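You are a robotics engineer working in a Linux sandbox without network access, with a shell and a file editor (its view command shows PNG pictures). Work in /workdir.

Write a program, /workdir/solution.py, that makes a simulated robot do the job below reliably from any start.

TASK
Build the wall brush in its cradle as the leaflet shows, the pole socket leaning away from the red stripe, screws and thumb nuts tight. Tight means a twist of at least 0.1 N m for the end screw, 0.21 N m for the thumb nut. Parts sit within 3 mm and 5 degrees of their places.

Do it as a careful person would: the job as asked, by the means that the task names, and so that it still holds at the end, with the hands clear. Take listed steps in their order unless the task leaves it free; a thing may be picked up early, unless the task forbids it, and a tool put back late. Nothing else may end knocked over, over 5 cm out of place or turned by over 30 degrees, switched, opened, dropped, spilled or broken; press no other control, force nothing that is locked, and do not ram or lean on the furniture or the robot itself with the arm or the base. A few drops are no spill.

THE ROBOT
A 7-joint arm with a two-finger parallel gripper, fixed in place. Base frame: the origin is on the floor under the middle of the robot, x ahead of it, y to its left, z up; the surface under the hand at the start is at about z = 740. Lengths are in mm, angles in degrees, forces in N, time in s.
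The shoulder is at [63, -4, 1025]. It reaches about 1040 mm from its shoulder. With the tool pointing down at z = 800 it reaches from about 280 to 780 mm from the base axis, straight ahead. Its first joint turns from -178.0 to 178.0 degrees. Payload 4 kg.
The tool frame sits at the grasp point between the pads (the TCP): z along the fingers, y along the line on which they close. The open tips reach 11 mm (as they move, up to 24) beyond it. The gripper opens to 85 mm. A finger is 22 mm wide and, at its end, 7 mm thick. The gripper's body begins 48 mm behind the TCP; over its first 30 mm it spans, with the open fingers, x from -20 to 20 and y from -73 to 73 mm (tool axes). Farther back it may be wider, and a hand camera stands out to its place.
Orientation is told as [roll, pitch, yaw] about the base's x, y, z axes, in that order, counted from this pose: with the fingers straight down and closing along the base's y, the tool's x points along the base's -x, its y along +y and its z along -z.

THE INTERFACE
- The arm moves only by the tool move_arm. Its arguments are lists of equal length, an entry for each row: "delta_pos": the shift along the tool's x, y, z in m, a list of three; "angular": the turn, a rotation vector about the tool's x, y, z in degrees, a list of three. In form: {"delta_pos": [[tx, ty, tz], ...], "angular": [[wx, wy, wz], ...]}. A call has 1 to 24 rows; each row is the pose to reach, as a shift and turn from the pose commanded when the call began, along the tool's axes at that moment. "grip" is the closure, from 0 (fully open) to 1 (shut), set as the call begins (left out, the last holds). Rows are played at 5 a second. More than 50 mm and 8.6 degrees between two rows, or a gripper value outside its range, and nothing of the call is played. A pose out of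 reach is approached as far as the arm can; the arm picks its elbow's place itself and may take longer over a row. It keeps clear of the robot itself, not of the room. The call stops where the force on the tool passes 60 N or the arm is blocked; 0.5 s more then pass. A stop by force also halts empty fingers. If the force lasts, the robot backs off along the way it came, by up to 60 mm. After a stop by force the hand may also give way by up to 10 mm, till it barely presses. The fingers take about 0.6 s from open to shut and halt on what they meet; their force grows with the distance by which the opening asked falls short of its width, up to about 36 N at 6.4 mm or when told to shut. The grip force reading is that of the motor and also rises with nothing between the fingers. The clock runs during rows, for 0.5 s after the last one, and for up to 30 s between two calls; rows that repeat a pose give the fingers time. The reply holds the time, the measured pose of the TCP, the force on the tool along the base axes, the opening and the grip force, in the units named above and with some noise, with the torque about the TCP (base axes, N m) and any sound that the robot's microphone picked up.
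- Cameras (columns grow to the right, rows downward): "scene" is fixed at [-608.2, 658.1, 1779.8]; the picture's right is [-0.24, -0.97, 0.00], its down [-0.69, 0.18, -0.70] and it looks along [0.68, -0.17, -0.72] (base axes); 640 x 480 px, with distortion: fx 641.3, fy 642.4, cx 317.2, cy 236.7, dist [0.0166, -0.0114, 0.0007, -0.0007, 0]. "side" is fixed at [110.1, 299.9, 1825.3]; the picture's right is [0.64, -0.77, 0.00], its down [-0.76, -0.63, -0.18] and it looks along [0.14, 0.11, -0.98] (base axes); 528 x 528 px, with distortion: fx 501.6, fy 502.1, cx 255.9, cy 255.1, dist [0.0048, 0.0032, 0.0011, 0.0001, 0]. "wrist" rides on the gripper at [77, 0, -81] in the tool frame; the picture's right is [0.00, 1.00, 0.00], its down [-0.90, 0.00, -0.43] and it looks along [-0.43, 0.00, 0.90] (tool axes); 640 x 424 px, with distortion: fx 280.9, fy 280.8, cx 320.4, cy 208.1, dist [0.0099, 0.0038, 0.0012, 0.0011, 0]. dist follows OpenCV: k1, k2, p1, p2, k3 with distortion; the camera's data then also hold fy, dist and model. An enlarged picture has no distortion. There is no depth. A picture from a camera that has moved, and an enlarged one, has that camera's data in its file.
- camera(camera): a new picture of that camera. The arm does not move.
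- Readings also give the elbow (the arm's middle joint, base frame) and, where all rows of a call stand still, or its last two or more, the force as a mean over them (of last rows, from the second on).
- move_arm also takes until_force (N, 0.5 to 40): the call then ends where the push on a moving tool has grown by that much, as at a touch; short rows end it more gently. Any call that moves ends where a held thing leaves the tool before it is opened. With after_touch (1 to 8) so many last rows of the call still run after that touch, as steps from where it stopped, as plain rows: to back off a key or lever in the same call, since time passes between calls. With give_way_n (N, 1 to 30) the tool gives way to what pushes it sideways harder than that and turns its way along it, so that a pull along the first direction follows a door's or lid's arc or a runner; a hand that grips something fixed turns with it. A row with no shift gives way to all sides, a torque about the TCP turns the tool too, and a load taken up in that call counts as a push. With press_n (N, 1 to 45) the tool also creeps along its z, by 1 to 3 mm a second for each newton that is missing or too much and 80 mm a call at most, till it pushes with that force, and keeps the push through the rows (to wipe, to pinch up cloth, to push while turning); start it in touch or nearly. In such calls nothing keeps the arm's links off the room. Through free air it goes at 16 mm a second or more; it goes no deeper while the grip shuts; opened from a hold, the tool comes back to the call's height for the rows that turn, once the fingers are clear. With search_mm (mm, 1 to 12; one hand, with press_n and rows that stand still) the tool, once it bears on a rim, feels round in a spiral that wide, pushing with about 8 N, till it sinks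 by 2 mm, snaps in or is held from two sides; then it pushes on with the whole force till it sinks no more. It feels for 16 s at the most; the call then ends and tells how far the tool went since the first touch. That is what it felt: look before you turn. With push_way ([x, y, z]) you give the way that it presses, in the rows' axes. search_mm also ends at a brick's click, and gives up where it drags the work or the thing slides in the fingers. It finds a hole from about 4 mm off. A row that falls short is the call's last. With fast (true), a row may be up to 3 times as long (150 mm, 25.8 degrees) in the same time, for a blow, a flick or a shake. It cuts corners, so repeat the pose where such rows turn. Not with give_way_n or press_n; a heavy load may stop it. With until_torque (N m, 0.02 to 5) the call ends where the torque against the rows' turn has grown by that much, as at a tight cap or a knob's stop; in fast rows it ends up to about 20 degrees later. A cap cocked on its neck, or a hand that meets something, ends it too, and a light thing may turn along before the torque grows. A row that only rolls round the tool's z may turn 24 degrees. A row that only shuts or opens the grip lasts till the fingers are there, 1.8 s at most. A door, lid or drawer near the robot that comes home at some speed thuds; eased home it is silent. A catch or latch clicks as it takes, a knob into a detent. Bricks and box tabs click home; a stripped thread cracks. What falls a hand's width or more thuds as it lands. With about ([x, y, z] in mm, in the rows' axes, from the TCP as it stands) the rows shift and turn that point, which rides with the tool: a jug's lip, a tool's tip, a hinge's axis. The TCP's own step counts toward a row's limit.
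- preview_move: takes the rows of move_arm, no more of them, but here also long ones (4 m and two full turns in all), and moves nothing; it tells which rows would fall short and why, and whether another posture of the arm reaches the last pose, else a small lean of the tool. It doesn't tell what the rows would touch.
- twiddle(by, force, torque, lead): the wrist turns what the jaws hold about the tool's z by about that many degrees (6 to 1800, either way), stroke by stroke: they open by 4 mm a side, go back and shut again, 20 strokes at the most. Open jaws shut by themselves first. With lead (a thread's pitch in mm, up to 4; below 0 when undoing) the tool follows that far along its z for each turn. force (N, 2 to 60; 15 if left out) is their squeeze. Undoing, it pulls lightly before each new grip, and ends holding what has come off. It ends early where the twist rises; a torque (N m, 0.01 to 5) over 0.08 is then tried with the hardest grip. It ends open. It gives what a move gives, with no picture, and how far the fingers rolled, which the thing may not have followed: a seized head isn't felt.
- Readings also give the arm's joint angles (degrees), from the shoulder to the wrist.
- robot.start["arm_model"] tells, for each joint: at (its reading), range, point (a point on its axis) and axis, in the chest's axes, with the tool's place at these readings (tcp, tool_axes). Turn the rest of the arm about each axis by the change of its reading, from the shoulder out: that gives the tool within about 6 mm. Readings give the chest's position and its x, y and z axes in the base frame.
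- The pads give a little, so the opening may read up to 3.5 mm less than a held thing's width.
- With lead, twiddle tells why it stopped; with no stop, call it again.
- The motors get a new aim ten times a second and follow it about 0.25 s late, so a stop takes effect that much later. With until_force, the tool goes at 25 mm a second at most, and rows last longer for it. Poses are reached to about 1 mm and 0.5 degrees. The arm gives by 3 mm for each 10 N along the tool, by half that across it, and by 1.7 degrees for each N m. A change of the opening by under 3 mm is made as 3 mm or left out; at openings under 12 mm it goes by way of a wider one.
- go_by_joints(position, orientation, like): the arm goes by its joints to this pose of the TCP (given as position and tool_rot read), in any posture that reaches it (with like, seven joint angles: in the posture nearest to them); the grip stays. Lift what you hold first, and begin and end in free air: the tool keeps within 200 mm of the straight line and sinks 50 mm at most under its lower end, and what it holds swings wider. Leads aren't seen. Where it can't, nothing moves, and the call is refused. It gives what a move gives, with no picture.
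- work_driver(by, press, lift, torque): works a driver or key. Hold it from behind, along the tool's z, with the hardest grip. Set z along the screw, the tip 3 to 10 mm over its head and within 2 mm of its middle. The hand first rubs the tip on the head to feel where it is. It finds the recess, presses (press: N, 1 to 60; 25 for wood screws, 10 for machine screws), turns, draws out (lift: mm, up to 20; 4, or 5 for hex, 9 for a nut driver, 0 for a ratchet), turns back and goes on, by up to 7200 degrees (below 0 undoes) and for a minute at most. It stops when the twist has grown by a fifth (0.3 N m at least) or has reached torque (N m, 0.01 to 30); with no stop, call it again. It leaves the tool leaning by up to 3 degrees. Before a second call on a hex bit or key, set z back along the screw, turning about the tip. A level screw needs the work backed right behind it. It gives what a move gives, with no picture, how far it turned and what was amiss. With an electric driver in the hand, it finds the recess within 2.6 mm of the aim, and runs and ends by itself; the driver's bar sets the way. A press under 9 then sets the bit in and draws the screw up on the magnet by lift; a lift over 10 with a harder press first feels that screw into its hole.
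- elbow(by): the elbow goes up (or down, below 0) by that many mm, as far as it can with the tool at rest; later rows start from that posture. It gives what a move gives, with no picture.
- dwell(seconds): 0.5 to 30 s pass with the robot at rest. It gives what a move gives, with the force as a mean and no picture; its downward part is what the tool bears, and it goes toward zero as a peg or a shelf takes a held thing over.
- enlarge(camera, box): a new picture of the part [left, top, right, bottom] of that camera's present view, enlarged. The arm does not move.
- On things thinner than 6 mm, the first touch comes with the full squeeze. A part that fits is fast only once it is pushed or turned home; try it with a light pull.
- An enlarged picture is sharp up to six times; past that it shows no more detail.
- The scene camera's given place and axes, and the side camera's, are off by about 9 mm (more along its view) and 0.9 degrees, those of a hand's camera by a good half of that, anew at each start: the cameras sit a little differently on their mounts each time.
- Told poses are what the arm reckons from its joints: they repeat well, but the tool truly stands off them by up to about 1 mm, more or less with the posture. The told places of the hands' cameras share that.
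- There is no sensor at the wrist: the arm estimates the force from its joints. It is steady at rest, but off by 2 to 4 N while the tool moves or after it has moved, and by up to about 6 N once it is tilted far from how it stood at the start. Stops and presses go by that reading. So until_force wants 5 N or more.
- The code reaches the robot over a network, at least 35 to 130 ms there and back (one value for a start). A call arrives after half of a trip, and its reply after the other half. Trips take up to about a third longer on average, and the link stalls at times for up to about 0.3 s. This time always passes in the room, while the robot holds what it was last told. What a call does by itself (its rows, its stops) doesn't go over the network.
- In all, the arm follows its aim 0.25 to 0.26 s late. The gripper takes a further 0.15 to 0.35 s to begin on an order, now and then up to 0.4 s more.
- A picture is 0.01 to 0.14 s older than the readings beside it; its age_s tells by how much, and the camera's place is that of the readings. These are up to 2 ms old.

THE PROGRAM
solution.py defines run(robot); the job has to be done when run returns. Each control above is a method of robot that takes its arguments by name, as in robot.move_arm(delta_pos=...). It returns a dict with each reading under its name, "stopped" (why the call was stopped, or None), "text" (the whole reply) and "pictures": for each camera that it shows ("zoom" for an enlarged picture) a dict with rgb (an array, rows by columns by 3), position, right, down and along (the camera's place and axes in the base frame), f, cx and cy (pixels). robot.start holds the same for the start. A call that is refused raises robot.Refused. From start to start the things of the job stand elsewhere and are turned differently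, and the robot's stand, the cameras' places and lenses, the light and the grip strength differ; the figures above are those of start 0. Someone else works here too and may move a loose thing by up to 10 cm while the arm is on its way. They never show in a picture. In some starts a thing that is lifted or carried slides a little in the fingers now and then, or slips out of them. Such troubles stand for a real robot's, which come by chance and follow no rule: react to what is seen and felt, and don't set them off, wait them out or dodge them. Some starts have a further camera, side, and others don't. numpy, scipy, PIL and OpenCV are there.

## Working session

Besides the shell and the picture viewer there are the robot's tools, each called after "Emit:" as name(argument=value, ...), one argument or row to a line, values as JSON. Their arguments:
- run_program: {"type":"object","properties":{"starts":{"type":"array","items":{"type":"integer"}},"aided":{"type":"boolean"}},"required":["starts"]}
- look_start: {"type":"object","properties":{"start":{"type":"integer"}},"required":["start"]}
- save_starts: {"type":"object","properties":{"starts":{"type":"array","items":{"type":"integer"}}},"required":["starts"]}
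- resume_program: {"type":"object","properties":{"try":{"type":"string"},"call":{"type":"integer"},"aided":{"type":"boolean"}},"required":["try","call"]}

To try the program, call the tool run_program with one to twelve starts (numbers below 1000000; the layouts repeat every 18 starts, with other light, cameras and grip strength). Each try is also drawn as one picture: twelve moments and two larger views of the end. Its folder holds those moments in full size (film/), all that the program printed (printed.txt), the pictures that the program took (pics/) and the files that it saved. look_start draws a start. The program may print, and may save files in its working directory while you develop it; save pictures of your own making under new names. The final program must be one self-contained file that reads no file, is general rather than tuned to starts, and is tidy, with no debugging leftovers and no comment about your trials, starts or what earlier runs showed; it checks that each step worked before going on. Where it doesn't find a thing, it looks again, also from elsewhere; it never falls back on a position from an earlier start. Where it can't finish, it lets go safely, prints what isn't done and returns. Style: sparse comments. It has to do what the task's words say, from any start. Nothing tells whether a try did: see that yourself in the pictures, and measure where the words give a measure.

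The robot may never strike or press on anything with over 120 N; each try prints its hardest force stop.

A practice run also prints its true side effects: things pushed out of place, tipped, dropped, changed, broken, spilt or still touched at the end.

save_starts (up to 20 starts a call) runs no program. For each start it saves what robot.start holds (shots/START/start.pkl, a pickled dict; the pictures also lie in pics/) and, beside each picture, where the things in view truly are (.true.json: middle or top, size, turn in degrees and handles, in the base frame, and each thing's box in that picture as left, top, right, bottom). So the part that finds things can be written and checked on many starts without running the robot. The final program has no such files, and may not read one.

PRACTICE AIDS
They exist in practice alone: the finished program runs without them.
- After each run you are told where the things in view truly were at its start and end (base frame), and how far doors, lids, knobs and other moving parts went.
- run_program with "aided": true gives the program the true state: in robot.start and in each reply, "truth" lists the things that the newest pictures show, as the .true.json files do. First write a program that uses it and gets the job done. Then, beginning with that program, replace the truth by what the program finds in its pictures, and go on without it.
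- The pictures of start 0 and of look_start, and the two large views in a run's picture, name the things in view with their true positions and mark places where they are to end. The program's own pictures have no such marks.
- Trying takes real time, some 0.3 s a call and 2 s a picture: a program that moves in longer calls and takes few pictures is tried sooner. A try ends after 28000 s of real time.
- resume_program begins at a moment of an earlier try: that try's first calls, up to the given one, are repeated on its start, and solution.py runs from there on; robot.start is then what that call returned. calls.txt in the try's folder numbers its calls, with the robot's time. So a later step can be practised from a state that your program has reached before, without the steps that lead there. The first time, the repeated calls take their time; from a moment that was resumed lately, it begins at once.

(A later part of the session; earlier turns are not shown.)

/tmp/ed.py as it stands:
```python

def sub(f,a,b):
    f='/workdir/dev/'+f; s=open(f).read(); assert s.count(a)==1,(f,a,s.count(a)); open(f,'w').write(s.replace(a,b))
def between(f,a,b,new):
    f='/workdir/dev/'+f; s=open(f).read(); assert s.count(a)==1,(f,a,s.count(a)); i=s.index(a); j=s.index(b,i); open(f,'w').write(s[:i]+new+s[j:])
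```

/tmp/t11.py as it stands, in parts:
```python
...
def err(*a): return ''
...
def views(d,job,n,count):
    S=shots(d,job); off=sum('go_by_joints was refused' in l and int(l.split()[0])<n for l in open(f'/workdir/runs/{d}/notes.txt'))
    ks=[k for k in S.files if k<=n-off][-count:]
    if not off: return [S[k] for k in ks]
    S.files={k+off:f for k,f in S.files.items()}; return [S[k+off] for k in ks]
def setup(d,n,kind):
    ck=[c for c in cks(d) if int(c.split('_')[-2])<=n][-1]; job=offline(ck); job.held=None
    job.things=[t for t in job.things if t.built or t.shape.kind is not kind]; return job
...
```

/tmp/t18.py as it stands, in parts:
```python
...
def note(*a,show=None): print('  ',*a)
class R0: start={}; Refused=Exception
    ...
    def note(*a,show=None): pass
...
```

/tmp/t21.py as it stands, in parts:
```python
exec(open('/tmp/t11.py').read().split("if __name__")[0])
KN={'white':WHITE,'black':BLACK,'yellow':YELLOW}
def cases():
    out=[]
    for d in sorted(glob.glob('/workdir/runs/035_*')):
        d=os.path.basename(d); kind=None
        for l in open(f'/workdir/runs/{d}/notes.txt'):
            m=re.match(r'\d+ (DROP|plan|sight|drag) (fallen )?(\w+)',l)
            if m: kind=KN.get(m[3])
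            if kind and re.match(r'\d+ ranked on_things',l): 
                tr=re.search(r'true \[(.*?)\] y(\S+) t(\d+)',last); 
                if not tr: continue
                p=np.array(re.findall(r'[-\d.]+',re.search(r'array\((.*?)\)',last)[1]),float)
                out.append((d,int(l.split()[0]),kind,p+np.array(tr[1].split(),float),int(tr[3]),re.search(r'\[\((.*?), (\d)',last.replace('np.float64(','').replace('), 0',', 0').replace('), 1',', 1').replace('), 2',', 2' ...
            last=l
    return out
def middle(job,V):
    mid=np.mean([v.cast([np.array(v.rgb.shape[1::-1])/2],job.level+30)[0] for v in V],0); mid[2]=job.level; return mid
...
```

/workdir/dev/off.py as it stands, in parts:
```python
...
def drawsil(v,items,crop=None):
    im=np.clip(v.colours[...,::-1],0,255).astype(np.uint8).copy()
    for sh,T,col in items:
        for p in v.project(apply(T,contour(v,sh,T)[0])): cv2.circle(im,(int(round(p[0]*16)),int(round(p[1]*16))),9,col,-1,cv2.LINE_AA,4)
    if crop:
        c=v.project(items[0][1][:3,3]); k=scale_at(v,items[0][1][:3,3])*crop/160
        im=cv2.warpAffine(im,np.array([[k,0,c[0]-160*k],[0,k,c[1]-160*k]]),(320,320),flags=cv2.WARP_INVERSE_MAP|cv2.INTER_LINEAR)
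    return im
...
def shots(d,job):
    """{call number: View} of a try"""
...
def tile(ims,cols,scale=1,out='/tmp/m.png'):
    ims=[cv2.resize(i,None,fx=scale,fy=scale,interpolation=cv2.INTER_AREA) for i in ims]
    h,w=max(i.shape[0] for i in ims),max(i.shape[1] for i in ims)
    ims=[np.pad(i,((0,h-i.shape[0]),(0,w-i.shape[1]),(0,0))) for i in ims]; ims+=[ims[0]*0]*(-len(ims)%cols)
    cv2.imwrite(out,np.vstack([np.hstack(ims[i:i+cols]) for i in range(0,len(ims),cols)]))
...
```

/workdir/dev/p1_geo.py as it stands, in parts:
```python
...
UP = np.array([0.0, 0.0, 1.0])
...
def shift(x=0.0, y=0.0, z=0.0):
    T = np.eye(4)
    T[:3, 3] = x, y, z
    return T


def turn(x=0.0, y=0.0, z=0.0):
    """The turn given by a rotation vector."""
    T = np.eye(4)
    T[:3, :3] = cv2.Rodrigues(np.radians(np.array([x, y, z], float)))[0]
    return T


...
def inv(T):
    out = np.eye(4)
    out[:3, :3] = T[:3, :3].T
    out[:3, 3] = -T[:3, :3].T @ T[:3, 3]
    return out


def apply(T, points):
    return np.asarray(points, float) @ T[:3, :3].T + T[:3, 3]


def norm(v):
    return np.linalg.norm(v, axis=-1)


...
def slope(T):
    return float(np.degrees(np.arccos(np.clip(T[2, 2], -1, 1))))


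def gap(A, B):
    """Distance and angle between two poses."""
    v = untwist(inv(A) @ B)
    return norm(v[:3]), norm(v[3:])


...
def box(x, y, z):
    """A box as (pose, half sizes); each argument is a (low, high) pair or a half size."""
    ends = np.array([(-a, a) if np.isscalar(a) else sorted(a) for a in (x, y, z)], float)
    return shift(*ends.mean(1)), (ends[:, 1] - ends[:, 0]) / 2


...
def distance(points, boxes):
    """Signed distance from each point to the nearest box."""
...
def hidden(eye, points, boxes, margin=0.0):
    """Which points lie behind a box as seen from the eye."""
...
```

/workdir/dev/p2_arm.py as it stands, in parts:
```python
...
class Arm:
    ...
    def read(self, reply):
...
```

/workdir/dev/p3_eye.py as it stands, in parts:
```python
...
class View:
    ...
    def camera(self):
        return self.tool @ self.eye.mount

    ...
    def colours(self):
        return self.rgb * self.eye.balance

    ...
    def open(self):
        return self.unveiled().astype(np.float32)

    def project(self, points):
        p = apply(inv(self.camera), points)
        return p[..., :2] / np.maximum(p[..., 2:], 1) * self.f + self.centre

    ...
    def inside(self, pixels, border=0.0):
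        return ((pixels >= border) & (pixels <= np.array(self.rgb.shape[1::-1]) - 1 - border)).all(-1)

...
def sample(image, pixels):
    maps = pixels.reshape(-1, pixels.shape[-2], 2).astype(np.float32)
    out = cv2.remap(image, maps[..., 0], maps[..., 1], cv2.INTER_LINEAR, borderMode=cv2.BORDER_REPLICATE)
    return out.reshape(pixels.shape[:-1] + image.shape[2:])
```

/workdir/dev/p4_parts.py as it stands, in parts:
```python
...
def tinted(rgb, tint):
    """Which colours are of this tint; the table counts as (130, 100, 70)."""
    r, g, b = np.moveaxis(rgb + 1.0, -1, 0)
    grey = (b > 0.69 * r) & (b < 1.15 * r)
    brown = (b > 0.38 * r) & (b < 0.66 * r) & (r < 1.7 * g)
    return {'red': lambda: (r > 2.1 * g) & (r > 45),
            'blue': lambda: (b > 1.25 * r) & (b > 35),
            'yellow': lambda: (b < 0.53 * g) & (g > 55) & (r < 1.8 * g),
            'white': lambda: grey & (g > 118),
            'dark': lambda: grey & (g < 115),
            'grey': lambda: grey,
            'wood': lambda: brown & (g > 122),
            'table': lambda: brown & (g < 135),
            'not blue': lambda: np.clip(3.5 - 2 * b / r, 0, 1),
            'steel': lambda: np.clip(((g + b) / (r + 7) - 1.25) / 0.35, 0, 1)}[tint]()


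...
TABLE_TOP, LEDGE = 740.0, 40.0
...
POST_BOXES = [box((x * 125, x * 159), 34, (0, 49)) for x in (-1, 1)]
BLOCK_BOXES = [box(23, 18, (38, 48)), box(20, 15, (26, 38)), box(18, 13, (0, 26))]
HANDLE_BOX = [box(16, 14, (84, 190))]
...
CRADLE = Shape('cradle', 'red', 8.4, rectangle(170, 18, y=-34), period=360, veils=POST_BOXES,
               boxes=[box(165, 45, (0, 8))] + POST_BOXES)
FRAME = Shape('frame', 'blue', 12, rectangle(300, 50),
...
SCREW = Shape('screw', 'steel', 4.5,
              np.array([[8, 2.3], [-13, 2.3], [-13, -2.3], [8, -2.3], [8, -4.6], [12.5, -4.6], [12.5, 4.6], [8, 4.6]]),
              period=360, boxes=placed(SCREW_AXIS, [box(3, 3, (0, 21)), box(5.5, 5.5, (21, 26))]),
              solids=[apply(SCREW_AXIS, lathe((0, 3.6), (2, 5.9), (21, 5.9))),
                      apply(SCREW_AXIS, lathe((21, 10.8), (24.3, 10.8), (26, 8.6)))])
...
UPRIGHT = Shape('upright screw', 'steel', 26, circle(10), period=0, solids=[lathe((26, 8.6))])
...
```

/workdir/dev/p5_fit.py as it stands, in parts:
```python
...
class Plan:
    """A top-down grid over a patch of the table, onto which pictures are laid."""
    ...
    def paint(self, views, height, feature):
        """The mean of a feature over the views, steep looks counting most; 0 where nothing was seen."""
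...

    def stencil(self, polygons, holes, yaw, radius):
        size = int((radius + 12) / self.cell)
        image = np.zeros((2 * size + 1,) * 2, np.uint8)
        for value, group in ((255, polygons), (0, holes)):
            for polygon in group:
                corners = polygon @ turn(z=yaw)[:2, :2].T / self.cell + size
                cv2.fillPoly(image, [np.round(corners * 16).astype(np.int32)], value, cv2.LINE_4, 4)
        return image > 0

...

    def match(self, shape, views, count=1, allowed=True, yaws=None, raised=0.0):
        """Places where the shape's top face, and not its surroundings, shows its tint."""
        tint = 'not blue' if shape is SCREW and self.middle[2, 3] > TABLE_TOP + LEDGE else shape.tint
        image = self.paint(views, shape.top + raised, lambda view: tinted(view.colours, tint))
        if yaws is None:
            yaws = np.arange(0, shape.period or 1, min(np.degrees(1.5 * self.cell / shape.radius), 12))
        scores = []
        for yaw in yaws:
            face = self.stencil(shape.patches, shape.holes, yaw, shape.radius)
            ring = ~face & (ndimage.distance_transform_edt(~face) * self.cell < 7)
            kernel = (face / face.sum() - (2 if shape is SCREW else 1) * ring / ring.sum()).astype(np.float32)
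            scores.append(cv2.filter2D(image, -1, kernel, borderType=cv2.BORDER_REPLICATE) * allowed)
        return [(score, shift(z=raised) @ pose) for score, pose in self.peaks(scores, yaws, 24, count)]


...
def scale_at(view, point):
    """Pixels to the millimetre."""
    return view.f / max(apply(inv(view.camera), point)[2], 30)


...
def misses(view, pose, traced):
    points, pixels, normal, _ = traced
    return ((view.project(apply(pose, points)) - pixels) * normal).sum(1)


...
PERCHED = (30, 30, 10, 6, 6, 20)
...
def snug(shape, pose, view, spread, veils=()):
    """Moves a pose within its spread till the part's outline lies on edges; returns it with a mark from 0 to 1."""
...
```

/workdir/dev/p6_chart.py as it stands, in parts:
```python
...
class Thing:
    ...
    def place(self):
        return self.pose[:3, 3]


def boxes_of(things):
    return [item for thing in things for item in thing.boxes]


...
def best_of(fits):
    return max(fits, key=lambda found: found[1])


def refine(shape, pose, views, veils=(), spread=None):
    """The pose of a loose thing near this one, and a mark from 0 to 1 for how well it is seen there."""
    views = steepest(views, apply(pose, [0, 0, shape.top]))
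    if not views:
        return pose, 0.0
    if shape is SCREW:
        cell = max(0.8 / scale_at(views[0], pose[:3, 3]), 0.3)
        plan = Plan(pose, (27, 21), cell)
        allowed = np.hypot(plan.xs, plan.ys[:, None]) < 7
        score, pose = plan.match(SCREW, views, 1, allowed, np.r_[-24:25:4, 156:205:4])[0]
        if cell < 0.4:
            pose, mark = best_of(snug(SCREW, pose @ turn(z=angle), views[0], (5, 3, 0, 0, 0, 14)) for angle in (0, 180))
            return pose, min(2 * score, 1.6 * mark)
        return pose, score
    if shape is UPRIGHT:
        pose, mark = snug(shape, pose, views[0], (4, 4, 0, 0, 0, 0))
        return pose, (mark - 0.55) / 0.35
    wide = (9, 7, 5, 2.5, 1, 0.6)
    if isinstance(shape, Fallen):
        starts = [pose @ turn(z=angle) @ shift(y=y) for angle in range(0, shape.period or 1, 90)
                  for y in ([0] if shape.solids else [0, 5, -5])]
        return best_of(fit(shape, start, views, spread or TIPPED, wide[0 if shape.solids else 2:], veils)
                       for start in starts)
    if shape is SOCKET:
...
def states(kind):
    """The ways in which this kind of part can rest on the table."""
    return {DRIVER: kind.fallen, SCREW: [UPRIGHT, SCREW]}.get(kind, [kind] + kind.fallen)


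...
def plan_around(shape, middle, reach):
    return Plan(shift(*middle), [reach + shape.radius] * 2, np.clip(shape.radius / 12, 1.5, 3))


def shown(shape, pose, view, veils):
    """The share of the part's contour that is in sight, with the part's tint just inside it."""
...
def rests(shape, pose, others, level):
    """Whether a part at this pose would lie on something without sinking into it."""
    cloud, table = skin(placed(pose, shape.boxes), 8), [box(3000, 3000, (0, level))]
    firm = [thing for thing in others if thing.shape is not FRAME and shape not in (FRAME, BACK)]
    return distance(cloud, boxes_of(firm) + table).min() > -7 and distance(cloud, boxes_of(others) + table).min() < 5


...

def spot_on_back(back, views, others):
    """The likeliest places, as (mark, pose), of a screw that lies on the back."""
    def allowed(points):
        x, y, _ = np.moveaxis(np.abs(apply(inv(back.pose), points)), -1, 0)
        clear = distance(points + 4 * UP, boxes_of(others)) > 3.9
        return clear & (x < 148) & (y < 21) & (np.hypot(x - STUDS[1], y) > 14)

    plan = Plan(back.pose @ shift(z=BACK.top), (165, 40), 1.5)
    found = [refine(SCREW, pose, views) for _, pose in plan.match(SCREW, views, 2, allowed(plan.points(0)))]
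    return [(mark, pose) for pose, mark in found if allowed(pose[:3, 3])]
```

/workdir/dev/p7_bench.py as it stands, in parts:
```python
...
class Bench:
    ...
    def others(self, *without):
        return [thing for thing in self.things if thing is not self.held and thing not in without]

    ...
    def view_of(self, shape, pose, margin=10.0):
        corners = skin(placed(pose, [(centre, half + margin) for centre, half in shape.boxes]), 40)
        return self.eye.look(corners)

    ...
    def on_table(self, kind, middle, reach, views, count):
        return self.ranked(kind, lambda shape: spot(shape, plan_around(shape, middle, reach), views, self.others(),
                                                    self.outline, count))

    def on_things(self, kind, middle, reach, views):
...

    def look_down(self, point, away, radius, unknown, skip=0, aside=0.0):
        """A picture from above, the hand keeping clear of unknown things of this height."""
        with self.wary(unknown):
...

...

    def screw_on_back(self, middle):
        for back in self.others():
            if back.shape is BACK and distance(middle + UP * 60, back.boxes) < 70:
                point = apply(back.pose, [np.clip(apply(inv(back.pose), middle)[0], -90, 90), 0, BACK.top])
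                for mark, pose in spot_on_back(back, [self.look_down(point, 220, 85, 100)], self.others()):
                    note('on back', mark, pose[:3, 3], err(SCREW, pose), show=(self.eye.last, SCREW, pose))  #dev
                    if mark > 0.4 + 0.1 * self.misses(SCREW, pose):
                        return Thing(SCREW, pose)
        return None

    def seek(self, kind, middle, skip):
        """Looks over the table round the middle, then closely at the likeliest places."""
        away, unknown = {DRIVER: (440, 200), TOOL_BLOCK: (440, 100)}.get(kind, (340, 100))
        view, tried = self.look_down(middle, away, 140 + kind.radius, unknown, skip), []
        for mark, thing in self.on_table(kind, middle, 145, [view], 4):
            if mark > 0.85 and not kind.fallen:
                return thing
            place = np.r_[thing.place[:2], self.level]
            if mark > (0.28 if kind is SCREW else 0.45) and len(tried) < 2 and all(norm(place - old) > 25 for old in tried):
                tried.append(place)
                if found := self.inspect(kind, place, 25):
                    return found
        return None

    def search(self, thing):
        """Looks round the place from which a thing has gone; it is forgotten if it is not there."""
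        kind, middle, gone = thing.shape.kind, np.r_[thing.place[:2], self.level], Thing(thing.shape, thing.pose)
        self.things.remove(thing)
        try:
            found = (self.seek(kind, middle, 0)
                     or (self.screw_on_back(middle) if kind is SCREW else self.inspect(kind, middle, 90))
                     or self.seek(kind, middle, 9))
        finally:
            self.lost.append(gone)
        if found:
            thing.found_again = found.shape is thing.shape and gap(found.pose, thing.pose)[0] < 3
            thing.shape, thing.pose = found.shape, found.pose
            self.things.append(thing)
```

```bash
cd /workdir; cat > /tmp/t23.py <<'E'
exec(open("/tmp/t21.py").read().rsplit("if __name__",1)[0])
ims=[]
for d,n,kind,tr,tilt,old in [c for c in cases() if c[4]>0][int(sys.argv[1])::2]:
    job=setup(d,n,kind); V=views(d,job,n,2); mid=middle(job,V)
    if norm((mid-tr)[:2])>95: continue
    t=time.time(); r=25 if norm((mid-tr)[:2])<25 else 90
    a=job.on_table(kind,mid,r,V,2); b=job.on_things(kind,mid,r,V)
    f=lambda L:[(round(float(m),2),states(kind).index(x.shape),round(float(norm((x.place-tr)[:2]))),round(x.place[2]-740),round(slope(x.pose))) for m,x in L[:1]]
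    th=max(a+b,key=lambda i:i[0])[1]; S=[]
    for l in open(f'/workdir/runs/{d}/notes.txt'):
        if not l[0].isdigit() or int(l.split()[0])<=n: continue
        if re.match(r'\d+ (pick|ranked|drag|chart)',l): break
        if re.match(r'\d+ sight fallen',l):
            v=views(d,job,int(l.split()[0]),1)[0]; p,m=refine(th.shape,th.pose,[v],boxes_of(job.others())); S.append((l.split()[0],l.split()[5],round(m,2),np.round(gap(p,th.pose)).tolist())); ims.append(drawsil(v,[(th.shape,p,(0,255,0))],60))
    print(d[9:],n,kind.name[:5],'t',tilt,'|',f(a),f(b),S,round(time.time()-t),flush=True)
tile(ims,6,0.75,f'/tmp/m{sys.argv[1]}.png')
E
export OMP_NUM_THREADS=1 OPENBLAS_NUM_THREADS=1; (python3 /tmp/t23.py 0 > /tmp/o0 2>&1 & python3 /tmp/t23.py 1 > /tmp/o1 2>&1; wait); cat /tmp/o0 /tmp/o1 | sort -k1,1n -k2,2n; python3 -c "
import cv2,numpy as np
a,b=cv2.imread('/tmp/m0.png'),cv2.imread('/tmp/m1.png'); cv2.imwrite('/tmp/m.png',np.vstack([a,b]))"
```

```text
90 110 black t 81 | [(0.78, 1, 0, 0, 1)] [(0.71, 1, 3, 1, 5)] [('113', '0.82', 1.0, [1.0, 1.0])] 25
90 125 black t 80 | [(0.62, 1, 2, 0, 1)] [(0.67, 1, 1, 3, 7)] [] 28
90 129 black t 80 | [(0.81, 0, 123, 0, 0)] [(0.74, 1, 1, 3, 6)] [] 27
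90 190 black t 80 | [(0.64, 1, 1, 0, 0)] [(0.68, 1, 3, 3, 9)] [] 22
90 198 black t 80 | [(0.63, 1, 2, 0, 0)] [(0.67, 1, 1, 3, 7)] [] 27
90 213 black t 81 | [(0.78, 1, 1, 0, 1)] [(0.71, 1, 1, 1, 2)] [] 22
90 228 black t 81 | [(0.76, 2, 3, 0, 1)] [(0.49, 2, 110, 60, 31)] [] 17
90 236 black t 81 | [(0.73, 1, 1, 0, 1)] [(0.64, 1, 1, 0, 0)] [] 24
91 127 black t 81 | [(0.84, 1, 1, 0, 0)] [(0.8, 1, 1, 0, 1)] [('130', '0.92', 0.96, [0.0, 0.0])] 22
91 167 black t 81 | [(0.82, 1, 1, 0, 1)] [] [('171', '0.61', 1.0, [0.0, 0.0]), ('174', '0.92', 0.96, [1.0, 1.0]), ('176', '0.65', 1.0, [0.0, 0.0])] 9
94 82 white t 180 | [(0.8, 3, 0, 0, 0)] [(0.7, 3, 0, 0, 0)] [('85', '0.87', 0.99, [0.0, 0.0]), ('90', '0.83', 0.94, [1.0, 0.0])] 20
94 116 white t 180 | [(0.83, 3, 0, 0, 0)] [(0.3, 1, 59, 28, 10)] [] 14
94 120 white t 180 | [(0.72, 3, 2, 0, 0)] [(0.04, 2, 130, 40, 36)] [] 17
94 127 white t 180 | [(0.77, 3, 1, 0, 0)] [(-0.1, 3, 88, 55, 10)] [('129', '0.93', 0.97, [1.0, 0.0])] 12
94 157 white t 180 | [(0.85, 3, 7, 0, 0)] [(0.01, 2, 45, 2, 23)] [] 12
94 161 white t 180 | [(0.75, 3, 8, 0, 1)] [(0.1, 1, 55, 37, 26)] [] 17
94 237 black t 77 | [(0.52, 2, 7, 0, 0)] [(-0.09, 3, 67, 50, 0)] [] 15
94 245 black t 77 | [(0.48, 1, 8, 0, 1)] [(-0.0, 3, 67, 44, 19)] [] 26
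94 255 black t 77 | [(0.54, 2, 9, 0, 2)] [(-0.09, 3, 67, 50, 0)] [] 18
96 71 white t 81 | [(0.83, 2, 1, 0, 1)] [] [('74', '0.43', 0.85, [1.0, 0.0])] 6
96 80 white t 81 | [(0.85, 2, 2, -1, 1)] [(0.07, 2, 82, 14, 0)] [('82', '0.45', 0.85, [1.0, 0.0])] 10
96 143 black t 80 | [(0.59, 1, 2, 0, 1)] [(0.33, 2, 100, 44, 4)] [] 25
96 151 black t 80 | [(0.56, 1, 1, 0, 1)] [(0.42, 1, 2, 2, 7)] [] 19
102 82 white t 81 | [(0.86, 1, 1, 0, 0)] [(0.77, 1, 2, -1, 2)] [('85', '0.49', 1.0, [1.0, 0.0])] 16
102 160 black t 81 | [(0.84, 1, 2, 0, 1)] [(0.69, 1, 1, -2, 2)] [('163', '0.76', 0.82, [3.0, 2.0])] 16
102 245 black t 81 | [(0.86, 1, 1, -1, 2)] [(0.7, 1, 7, 7, 10)] [] 15
102 259 black t 81 | [(0.84, 1, 0, 0, 1)] [(0.67, 1, 1, 0, 3)] [('263', '0.95', 0.84, [2.0, 1.0])] 21
104 105 black t 81 | [(0.8, 2, 1, 0, 1)] [] [] 9
104 109 black t 81 | [(0.81, 2, 3, 0, 2)] [(0.51, 2, 97, 5, 9)] [] 21
104 116 black t 81 | [(0.73, 2, 1, 0, 0)] [] [] 9
104 205 black t 81 | [(0.81, 2, 1, 0, 0)] [] [] 11
104 209 black t 81 | [(0.77, 2, 2, 0, 3)] [(0.06, 0, 79, 39, 52)] [] 19
104 216 black t 81 | [(0.77, 2, 0, -1, 1)] [] [] 9
105 124 black t 81 | [(0.76, 2, 3, 0, 3)] [(0.74, 2, 2, -1, 2)] [] 25
105 132 black t 81 | [(0.72, 2, 2, 0, 0)] [(0.71, 2, 2, -1, 4)] [('136', '0.82', 0.95, [1.0, 1.0])] 28
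```

```bash
cd /workdir; cat > /tmp/t24.py <<'E'
exec(open("/tmp/t21.py").read().rsplit("if __name__",1)[0])
C={(d[9:],n):(d,n,k,tr) for d,n,k,tr,_,_ in cases()}
ims=[]
for key in [('94',237),('94',255)]:
    d,n,kind,tr=C[key]; job=setup(d,n,kind); V=views(d,job,n,2); mid=np.r_[tr[:2],job.level]; print(tr,[(t.shape.name,t.place.round()) for t in job.others() if norm((t.place-tr)[:2])<90])
    for sh in states(kind)[1:3]:
      for h in (38,50):
        sc,p0=plan_around(sh,mid+UP*h,8).match(sh,V,1)[0]
        p,share=refine(sh,p0,V,boxes_of(job.others()),PERCHED); print(key,h,round(sc,2),round(share,2),p0[:3,3].round(),p[:3,3].round(),round(slope(p)),rests(sh,p,job.others(),job.level),[shown(sh,p,v,boxes_of(job.others())) for v in V])
        if h==50:
          for v in V: ims.append(drawsil(v,[(sh,p,(0,255,0))],70))
tile(ims,4,1)
E
python3 /tmp/t24.py
```

```text
[292.5 557.3 779. ] []
('94', 237) 38 0.64 0.71 [293. 558. 778.] [289. 553. 769.] 11 False [np.float64(1.0), np.float64(0.8888888888888888)]
('94', 237) 50 0.67 0.97 [296. 558. 790.] [294. 555. 789.] 4 False [np.float64(1.0), np.float64(1.0)]
('94', 237) 38 0.56 0.69 [298. 557. 778.] [287. 550. 777.] 5 False [np.float64(1.0), np.float64(1.0)]
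('94', 237) 50 0.63 0.55 [298. 557. 790.] [302. 576. 784.] 26 False [np.float64(0.4583333333333333), np.float64(0.9743589743589743)]
[291.7 556.9 779. ] []
('94', 255) 38 0.65 0.93 [292. 557. 778.] [293. 556. 788.] 3 False [np.float64(1.0), np.float64(1.0)]
('94', 255) 50 0.67 0.97 [295. 560. 790.] [293. 556. 788.] 2 False [np.float64(1.0), np.float64(1.0)]
('94', 255) 38 0.55 0.67 [297. 557. 778.] [289. 550. 778.] 4 False [np.float64(1.0), np.float64(1.0)]
('94', 255) 50 0.58 0.63 [297. 557. 790.] [289. 551. 778.] 3 False [np.float64(1.0), np.float64(1.0)]
```

View /tmp/m.png

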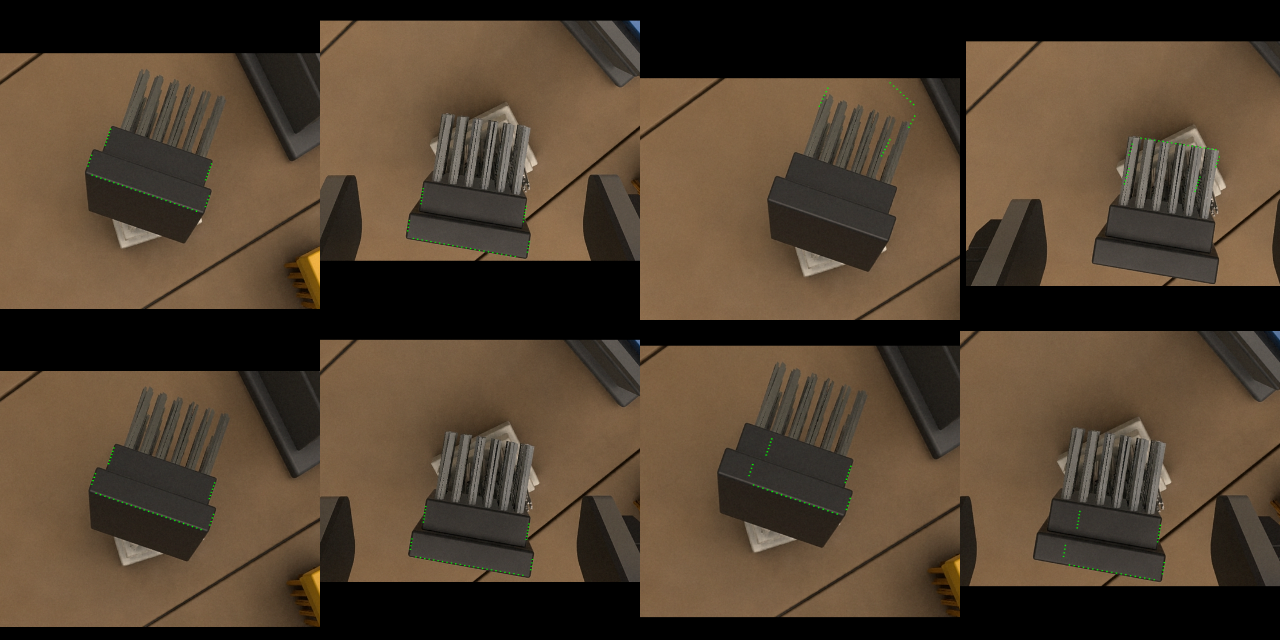

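```bash
cd /workdir; cat > /tmp/t25.py <<'E'
exec(open("/tmp/t21.py").read().rsplit("if __name__",1)[0])
d='035_start93'; job=setup(d,212,SCREW); S=shots(d,job); print([k for k in S.files if 205<k<300]); T=np.array([477.7,351.9,748.]); print(apply(inv(job.cradle.pose),T))
ims=[]
for k in S.files:
    if 205<k<300:
        v=S[k]; p=v.project(T)
        if v.inside(p,5):
            s=scale_at(v,T)*60/160; print(k,round(scale_at(v,T),1),apply(inv(job.cradle.pose),v.camera[:3,3]).round()); im=np.clip(v.colours[...,::-1],0,255).astype(np.uint8)
            ims.append(cv2.warpAffine(im,np.array([[s,0,p[0]-160*s],[0,s,p[1]-160*s]]),(320,320),flags=cv2.WARP_INVERSE_MAP|cv2.INTER_LINEAR))
tile(ims[:10],5,1)
E
python3 /tmp/t25.py; grep -h "DROP screw " runs/03[35]_*/notes.txt
```

```text
[207, 212, 214, 217, 222, 228, 233, 235, 236, 241, 248, 250, 252, 254, 256, 258, 260, 263, 265, 267, 269, 272, 274, 276, 279, 281, 283, 285, 287, 289, 291, 293, 297, 299]
[ 39.  -27.8   8. ]
212 2.0 [ -5. -53. 339.]
214 2.7 [ -5.   8. 286.]
217 1.9 [-41. -66. 339.]
248 0.5 [-497. -292.  417.]
250 0.6 [-395. -164.  417.]
252 0.6 [-263.  -68.  417.]
254 0.7 [-107.  -18.  416.]
256 0.9 [ 56. -12. 417.]
279 0.5 [ 579. -359.  418.]
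281 0.6 [ 493. -199.  416.]
283 0.6 [366. -71. 417.]
285 0.7 [207.  15. 417.]
287 0.8 [ 29.  50. 417.]
277 DROP screw [-89.8 -39.  202.2] 17
227 DROP screw [-122.6   13.5  110.1] 4
302 DROP screw [143.5 -32.3 108.8] 12
276 DROP screw [-83.4 -25.7 104.9] 9
238 DROP screw [-157.7   -1.4  109. ] 6
305 DROP screw [147.1 -10.2 110.3] 7
305 DROP screw [-50.2  11.6 138.2] 21
392 DROP screw [-84.2  16.  138.1] 9
273 DROP screw [-135.4    5.3  261.5] 18
320 DROP screw [154.1   4.2 110.3] 2
234 DROP screw [148. 204. 104.] [577.7 510.8 844. ]
291 DROP screw [316.1   5.2 104.7] [556.3 251.3 844.7]
354 DROP screw [-92.5  56.6 122. ] [445.4 504.8 862. ]
233 DROP screw [ 281.1 -166.4  169. ] [298.4 -80.9 909. ]
318 DROP screw [412.5  66.4 102.8] [ 531.2 -212.3  842.8]
378 DROP screw [ 30.4 -63.  122. ] [376.4 333.5 862. ]
209 DROP screw [ -4.9 -66.  100.5] [419.6 355.9 840.5]
302 DROP screw [223.4  50.  134.5] [628.2 311.6 874.5]
```

View /tmp/m.png

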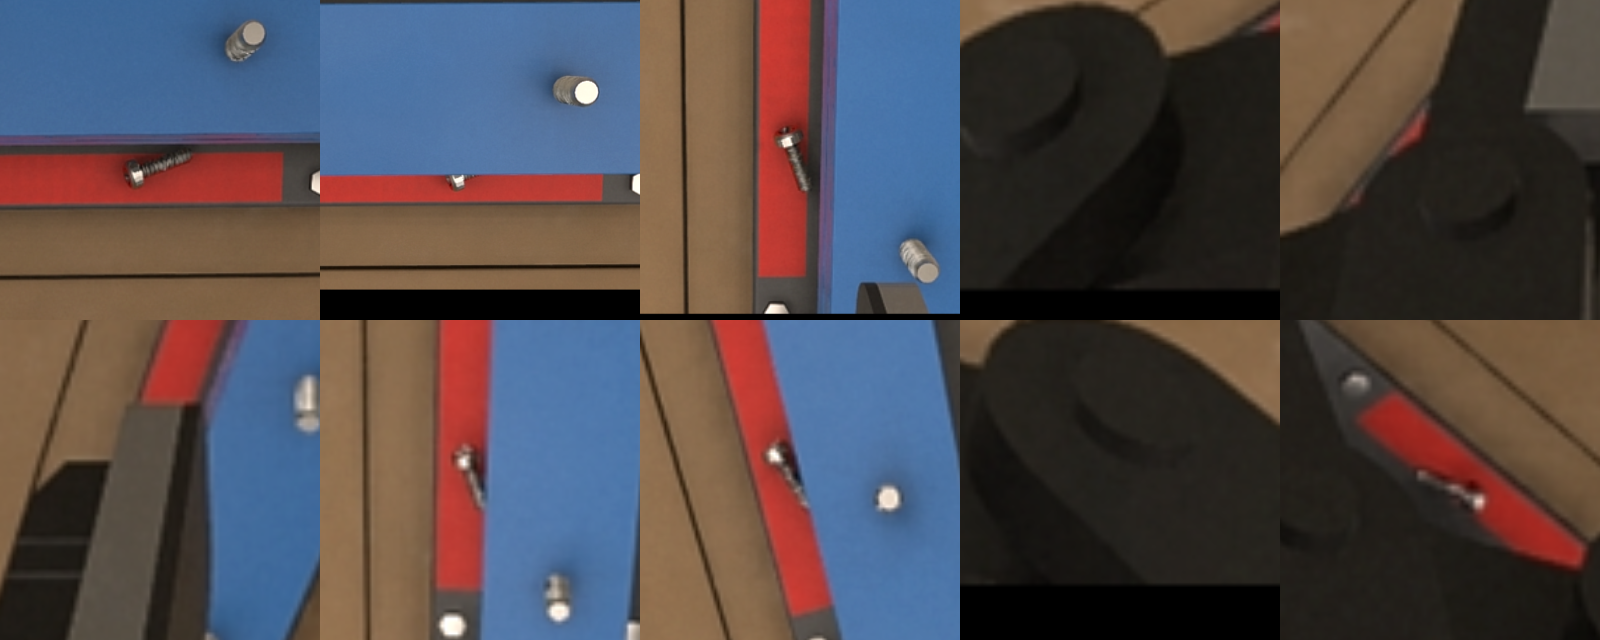

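```bash
cd /workdir; cat /tmp/t16.py; grep -h "on back" runs/035_*/notes.txt | cut -c1-150; grep -l "on back" runs/035_*/notes.txt; cat > /tmp/e4.py <<'E'
exec(open('/tmp/ed.py').read())
sub('p4_parts.py',"""            'not blue': lambda: np.clip(3.5 - 2 * b / r, 0, 1),
""","")
sub('p4_parts.py',"BLOCK_BOXES = [","BOLT_BOXES = [box((x * 94, x * 106), (y * 30, y * 42), (8, 13)) for x in (-1, 1) for y in (-1, 1)]\nBLOCK_BOXES = [")
sub('p4_parts.py',"boxes=[box(165, 45, (0, 8))] + POST_BOXES)","boxes=[box(165, 45, (0, 8))] + POST_BOXES + BOLT_BOXES)")
sub('p5_fit.py',"""    def stencil(self""",'''    def oddity(self, views, height):
        """How much each cell differs in colour from its surroundings, from 0 to 1."""
        colours = np.dstack([self.paint(views, height, lambda view: view.colours[..., k]) for k in range(3)])
        usual = cv2.medianBlur(np.clip(colours, 0, 255).astype(np.uint8), int(10 / self.cell) * 2 + 1)
        return np.clip(norm(colours - usual) / 20 - 0.5, 0, 1)

    def stencil(self''')
between('p5_fit.py',"        tint = 'not blue' if","        if yaws is None","""        if shape is SCREW and self.middle[2, 3] > TABLE_TOP + 4:
            image = self.oddity(views, shape.top)
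        else:
            image = self.paint(views, shape.top + raised, lambda view: tinted(view.colours, shape.tint))
""")
s=open('/workdir/dev/p6_chart.py').read(); s=s[:s.index("def spot_on_back")]+'''def spot_on_tops(view, others):
    """The likeliest places, as (score, pose), of a screw that lies on top of another thing, best first."""
    boxes, found = boxes_of(others), []
    for pose, half in boxes:
        plan = Plan(pose @ shift(z=half[2]), half[:2] + 20, 1.5)
        points = plan.points(8)
        allowed = view.inside(view.project(points)) & (distance(plan.points(-1), [(pose, half)]) < 0)
        if slope(pose) < 3 and half[:2].min() > 8 and allowed.any():
            allowed[allowed] = ~hidden(view.camera[:3, 3], points[allowed], boxes, 5)
            found += plan.match(SCREW, [view], 2, allowed)
    return sorted(found, key=lambda item: -item[0])
'''
open('/workdir/dev/p6_chart.py','w').write(s)
between('p7_bench.py',"    def screw_on_back","    def seek",'''    def perched_screw(self, middle):
        """Looks for a screw on top of the things round the middle, from the cradle's near or far side if that is close."""
        x, y, _ = apply(inv(self.cradle.pose), middle)
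        point = apply(self.cradle.pose, [x, np.copysign(max(abs(y), 55), y), 30])
        view = self.look_down(point, 250, 115, 100)
        for score, pose in spot_on_tops(view, self.others())[:3]:
            pose, mark = refine(SCREW, pose, [self.view_of(SCREW, pose, 20)]) if score > 0.12 else (pose, 0)
            note('on top', score, mark, pose[:3, 3], err(SCREW, pose), show=(self.eye.last, SCREW, pose))  #dev
            if mark > 0.5 + 0.1 * self.misses(SCREW, pose):
                return Thing(SCREW, pose)
        return None

''')
sub('p7_bench.py',"self.screw_on_back(middle)","self.perched_screw(middle)")
E
python3 /tmp/e4.py
```

```text
exec(open('/tmp/t11.py').read().split("if __name__")[0])
for d,n in (('73',347),('73',405),('89',327),('75',301),('75',312),('75',326),('75',463),('81',245),('81',254),('81',261)):
    d='033_start'+d; job=setup(d,n,SCREW); back=job.built(BACK)
    print(d,n,[[(round(float(m),2),apply(inv(back.pose),p[:3,3])[:2].round().tolist(),round(scale_at(v,p[:3,3]),1)) for m,p in spot_on_back(back,[v],job.others())] for v in views(d,job,n,2)])
```

```bash
cd /workdir; cat > /tmp/t26.py <<'E'
exec(open('/tmp/t11.py').read().split("if __name__")[0])
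ims=[]
for d,n,c in (('035_start93',217,3),('033_start73',347,2),('033_start73',405,1),('033_start89',327,2),('033_start75',301,2),('033_start75',463,1),('033_start81',245,2),('033_start81',261,1)):
    job=setup(d,n,SCREW)
    for v in views(d,job,n,c):
        t=time.time(); F=spot_on_tops(v,job.others())[:3]; R=[refine(SCREW,p,[v]) for _,p in F]
        print(d,n,round(scale_at(v,F[0][1][:3,3]),1),[(round(s,2),round(float(m),2),apply(inv(job.cradle.pose),p[:3,3]).round().astype(int).tolist()) for (s,_),(p,m) in zip(F,R)],round(time.time()-t,1))
        ims.append(drawsil(v,[(SCREW,R[0][0],(0,255,0))],30))
tile(ims,7,0.7)
E
python3 /tmp/t26.py
```

```text
035_start93 217 1.9 [(0.47, 0.0, [15, -164, 12]), (0.38, 0.68, [122, -11, 67]), (0.36, 0.0, [116, 9, 67])] 2.5
035_start93 217 3.4 [(0.36, 0.88, [-89, -26, 67]), (0.33, 0.37, [50, 2, 67]), (0.27, 0.0, [-122, -41, 8])] 3.7
035_start93 217 2.2 [(0.41, 0.05, [68, 16, 67]), (0.38, 0.86, [64, -27, 67]), (0.37, 0.4, [68, -146, 12])] 3.1
033_start73 347 2.0 [(0.36, 0.0, [25, 44, 8]), (0.36, 0.48, [-82, 27, 67]), (0.36, 0.54, [-40, 28, 67])] 2.9
033_start73 347 2.8 [(0.48, 0.72, [-138, -4, 67]), (0.38, 0.28, [-64, -2, 67]), (0.35, 0.0, [11, -44, 8])] 3.5
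033_start73 405 2.5 [(0.47, 0.0, [141, 25, 67]), (0.46, 0.69, [-38, -40, 8]), (0.36, 0.69, [45, 27, 67])] 3.0
033_start89 327 2.3 [(0.5, 0.56, [175, 123, 7]), (0.41, 0.0, [192, -122, 17]), (0.41, 0.52, [198, 90, 7])] 3.2
033_start89 327 2.4 [(0.47, 0.51, [171, 107, 7]), (0.43, 0.49, [176, 98, 7]), (0.39, 0.46, [208, -39, 18])] 4.2
033_start75 301 2.1 [(0.48, 0.57, [20, -42, 8]), (0.37, 0.0, [-30, -21, 67]), (0.36, 0.51, [-12, -47, 8])] 2.9
033_start75 301 2.2 [(0.45, 0.55, [3, -46, 8]), (0.45, 0.0, [-143, 20, 67]), (0.42, 0.0, [-30, 19, 67])] 2.1
033_start75 463 2.2 [(0.45, 0.49, [2, -47, 8]), (0.44, 0.9, [-134, 27, 67]), (0.4, 0.0, [-32, 21, 67])] 2.9
033_start81 245 2.4 [(0.46, 0.4, [-72, -46, 8]), (0.44, 0.58, [39, -122, 12]), (0.42, 0.0, [58, 24, 67])] 3.2
033_start81 245 2.6 [(0.47, 0.96, [69, 28, 67]), (0.37, 0.0, [-27, 21, 67]), (0.35, 0.0, [120, -42, 8])] 2.2
033_start81 261 2.6 [(0.45, 0.65, [-68, -26, 67]), (0.37, 0.53, [-144, -10, 67]), (0.28, 0.0, [-17, 45, 8])] 3.3
```

View /tmp/m.png

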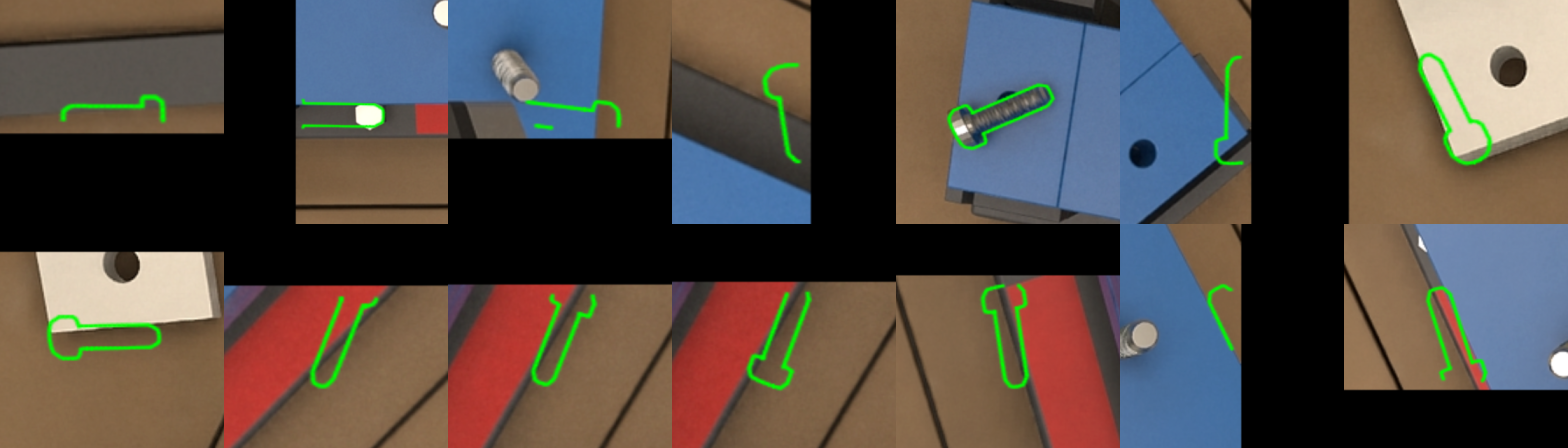

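```bash
cd /workdir; cat > /tmp/e5.py <<'E'
exec(open('/tmp/ed.py').read())
between('p5_fit.py',"    def oddity(self","    def stencil(self",'''    def oddity(self, views, face):
        """How much each cell of the face differs in colour from its surroundings, from 0 to 1."""
        colours = np.dstack([self.paint(views, 1, lambda view: view.colours[..., k]) for k in range(3)])
        colours = colours[tuple(ndimage.distance_transform_edt(~face, return_indices=True)[1])]
        usual = cv2.medianBlur(np.clip(colours, 0, 255).astype(np.uint8), int(10 / self.cell) * 2 + 1)
        return np.clip(norm(colours - usual) / 20 - 0.5, 0, 1) * face

''')
between('p5_fit.py',"        if shape is SCREW and self.middle","        if yaws is None","""        if image is None:
            image = self.paint(views, shape.top + raised, lambda view: tinted(view.colours, shape.tint))
""")
sub('p5_fit.py',"yaws=None, raised=0.0):","yaws=None, raised=0.0, image=None):")
between('p6_chart.py',"    if shape is SCREW:\n        cell","    if shape is UPRIGHT:",'''    if shape is SCREW:
        cell, score = max(0.8 / scale_at(views[0], pose[:3, 3]), 0.3), 0.5
        if pose[2, 3] < TABLE_TOP + 4:
            plan = Plan(pose, (27, 21), cell)
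            allowed = np.hypot(plan.xs, plan.ys[:, None]) < 7
            score, pose = plan.match(SCREW, views, 1, allowed, np.r_[-24:25:4, 156:205:4])[0]
            if cell > 0.4:
                return pose, score
        pose, mark = best_of(snug(SCREW, pose @ turn(z=angle), views[0], (5, 3, 0, 0, 0, 14)) for angle in (0, 180))
        return pose, min(2 * score, 1.6 * mark)
''')
s=open('/workdir/dev/p6_chart.py').read(); s=s[:s.index("def spot_on_tops")]+'''def spot_on_tops(view, others):
    """The likeliest places, as (score, pose), of a screw that lies on top of another thing, best first."""
    boxes, found = boxes_of(others), []
    for pose, half in boxes:
        if slope(pose) < 3 and half[:2].min() > 8:
            plan = Plan(pose @ shift(z=half[2]), half[:2] + 20, 1.2)
            points = plan.points(3)
            face = (np.abs(plan.xs) < half[0] - 2) & (np.abs(plan.ys) < half[1] - 2)[:, None]
            face &= view.inside(view.project(points), 4) & (sample(view.open, view.project(points)) > 0.9)
            face[face] = ~hidden(view.camera[:3, 3], points[face], boxes, 2.5)
            if face.sum() > 200:
                found += plan.match(SCREW, [view], 2, face, image=plan.oddity([view], face))
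    return sorted(found, key=lambda item: -item[0])
'''
open('/workdir/dev/p6_chart.py','w').write(s)
E
python3 /tmp/e5.py; python3 /tmp/t26.py
```

```text
035_start93 217 2.0 [(0.66, 1.0, [37, -29, 8]), (0.27, 0.35, [-73, -25, 8]), (0.17, 0.47, [-122, -11, 67])] 6.7
035_start93 217 3.5 [(0.1, 0.22, [53, 7, 67]), (0.09, 0.65, [27, -36, 8]), (0.09, 0.18, [-58, 7, 67])] 6.7
035_start93 217 1.9 [(0.54, 0.89, [38, -30, 8]), (0.35, 0.52, [71, -25, 8]), (0.09, 0.19, [43, -11, 67])] 5.1
033_start73 347 2.6 [(0.7, 1.0, [-138, -4, 67]), (0.16, 0.31, [-48, 6, 67]), (0.12, 0.69, [-145, 31, 49])] 7.6
033_start73 347 2.8 [(0.71, 0.94, [-138, -4, 67]), (0.11, 0.35, [-63, -17, 67]), (0.02, 0.63, [-119, 31, 8])] 7.8
033_start73 405 2.0 [(0.33, 0.59, [82, -29, 8]), (0.29, 0.36, [134, -11, 67]), (0.07, 0.49, [115, 9, 67])] 4.7
033_start89 327 2.8 [(0.4, 0.93, [140, 6, 67]), (0.4, 0.56, [195, 117, 7]), (0.3, 0.7, [180, -131, 17])] 4.1
033_start89 327 2.4 [(0.32, 0.43, [189, 109, 7]), (0.28, 0.63, [157, -20, 49]), (0.27, 0.35, [239, -32, 18])] 4.0
033_start75 301 2.0 [(0.35, 0.59, [-73, -25, 8]), (0.29, 0.4, [-137, -13, 67]), (0.17, 0.47, [-117, 7, 67])] 4.2
033_start75 301 2.1 [(0.33, 0.48, [-72, -24, 8]), (0.3, 0.45, [-137, -12, 67]), (0.08, 0.4, [-122, 7, 67])] 4.1
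033_start75 463 2.1 [(0.33, 0.26, [-83, -29, 8]), (0.07, 0.44, [-122, 8, 67]), (0.04, 1.0, [-4, -23, 8])] 3.5
033_start81 245 2.2 [(0.06, 0.0, [77, -135, 12]), (0.05, 0.0, [-83, -36, 8]), (0.05, 0.16, [46, -1, 67])] 2.0
033_start81 245 2.0 [(0.35, 0.62, [71, -23, 8]), (0.3, 0.96, [-76, -24, 8]), (0.15, 0.77, [122, -9, 67])] 3.4
033_start81 261 2.8 [(0.3, 0.35, [-132, 1, 67]), (0.12, 0.66, [-43, 5, 67]), (0.06, 0.6, [-110, 28, 8])] 5.8
```

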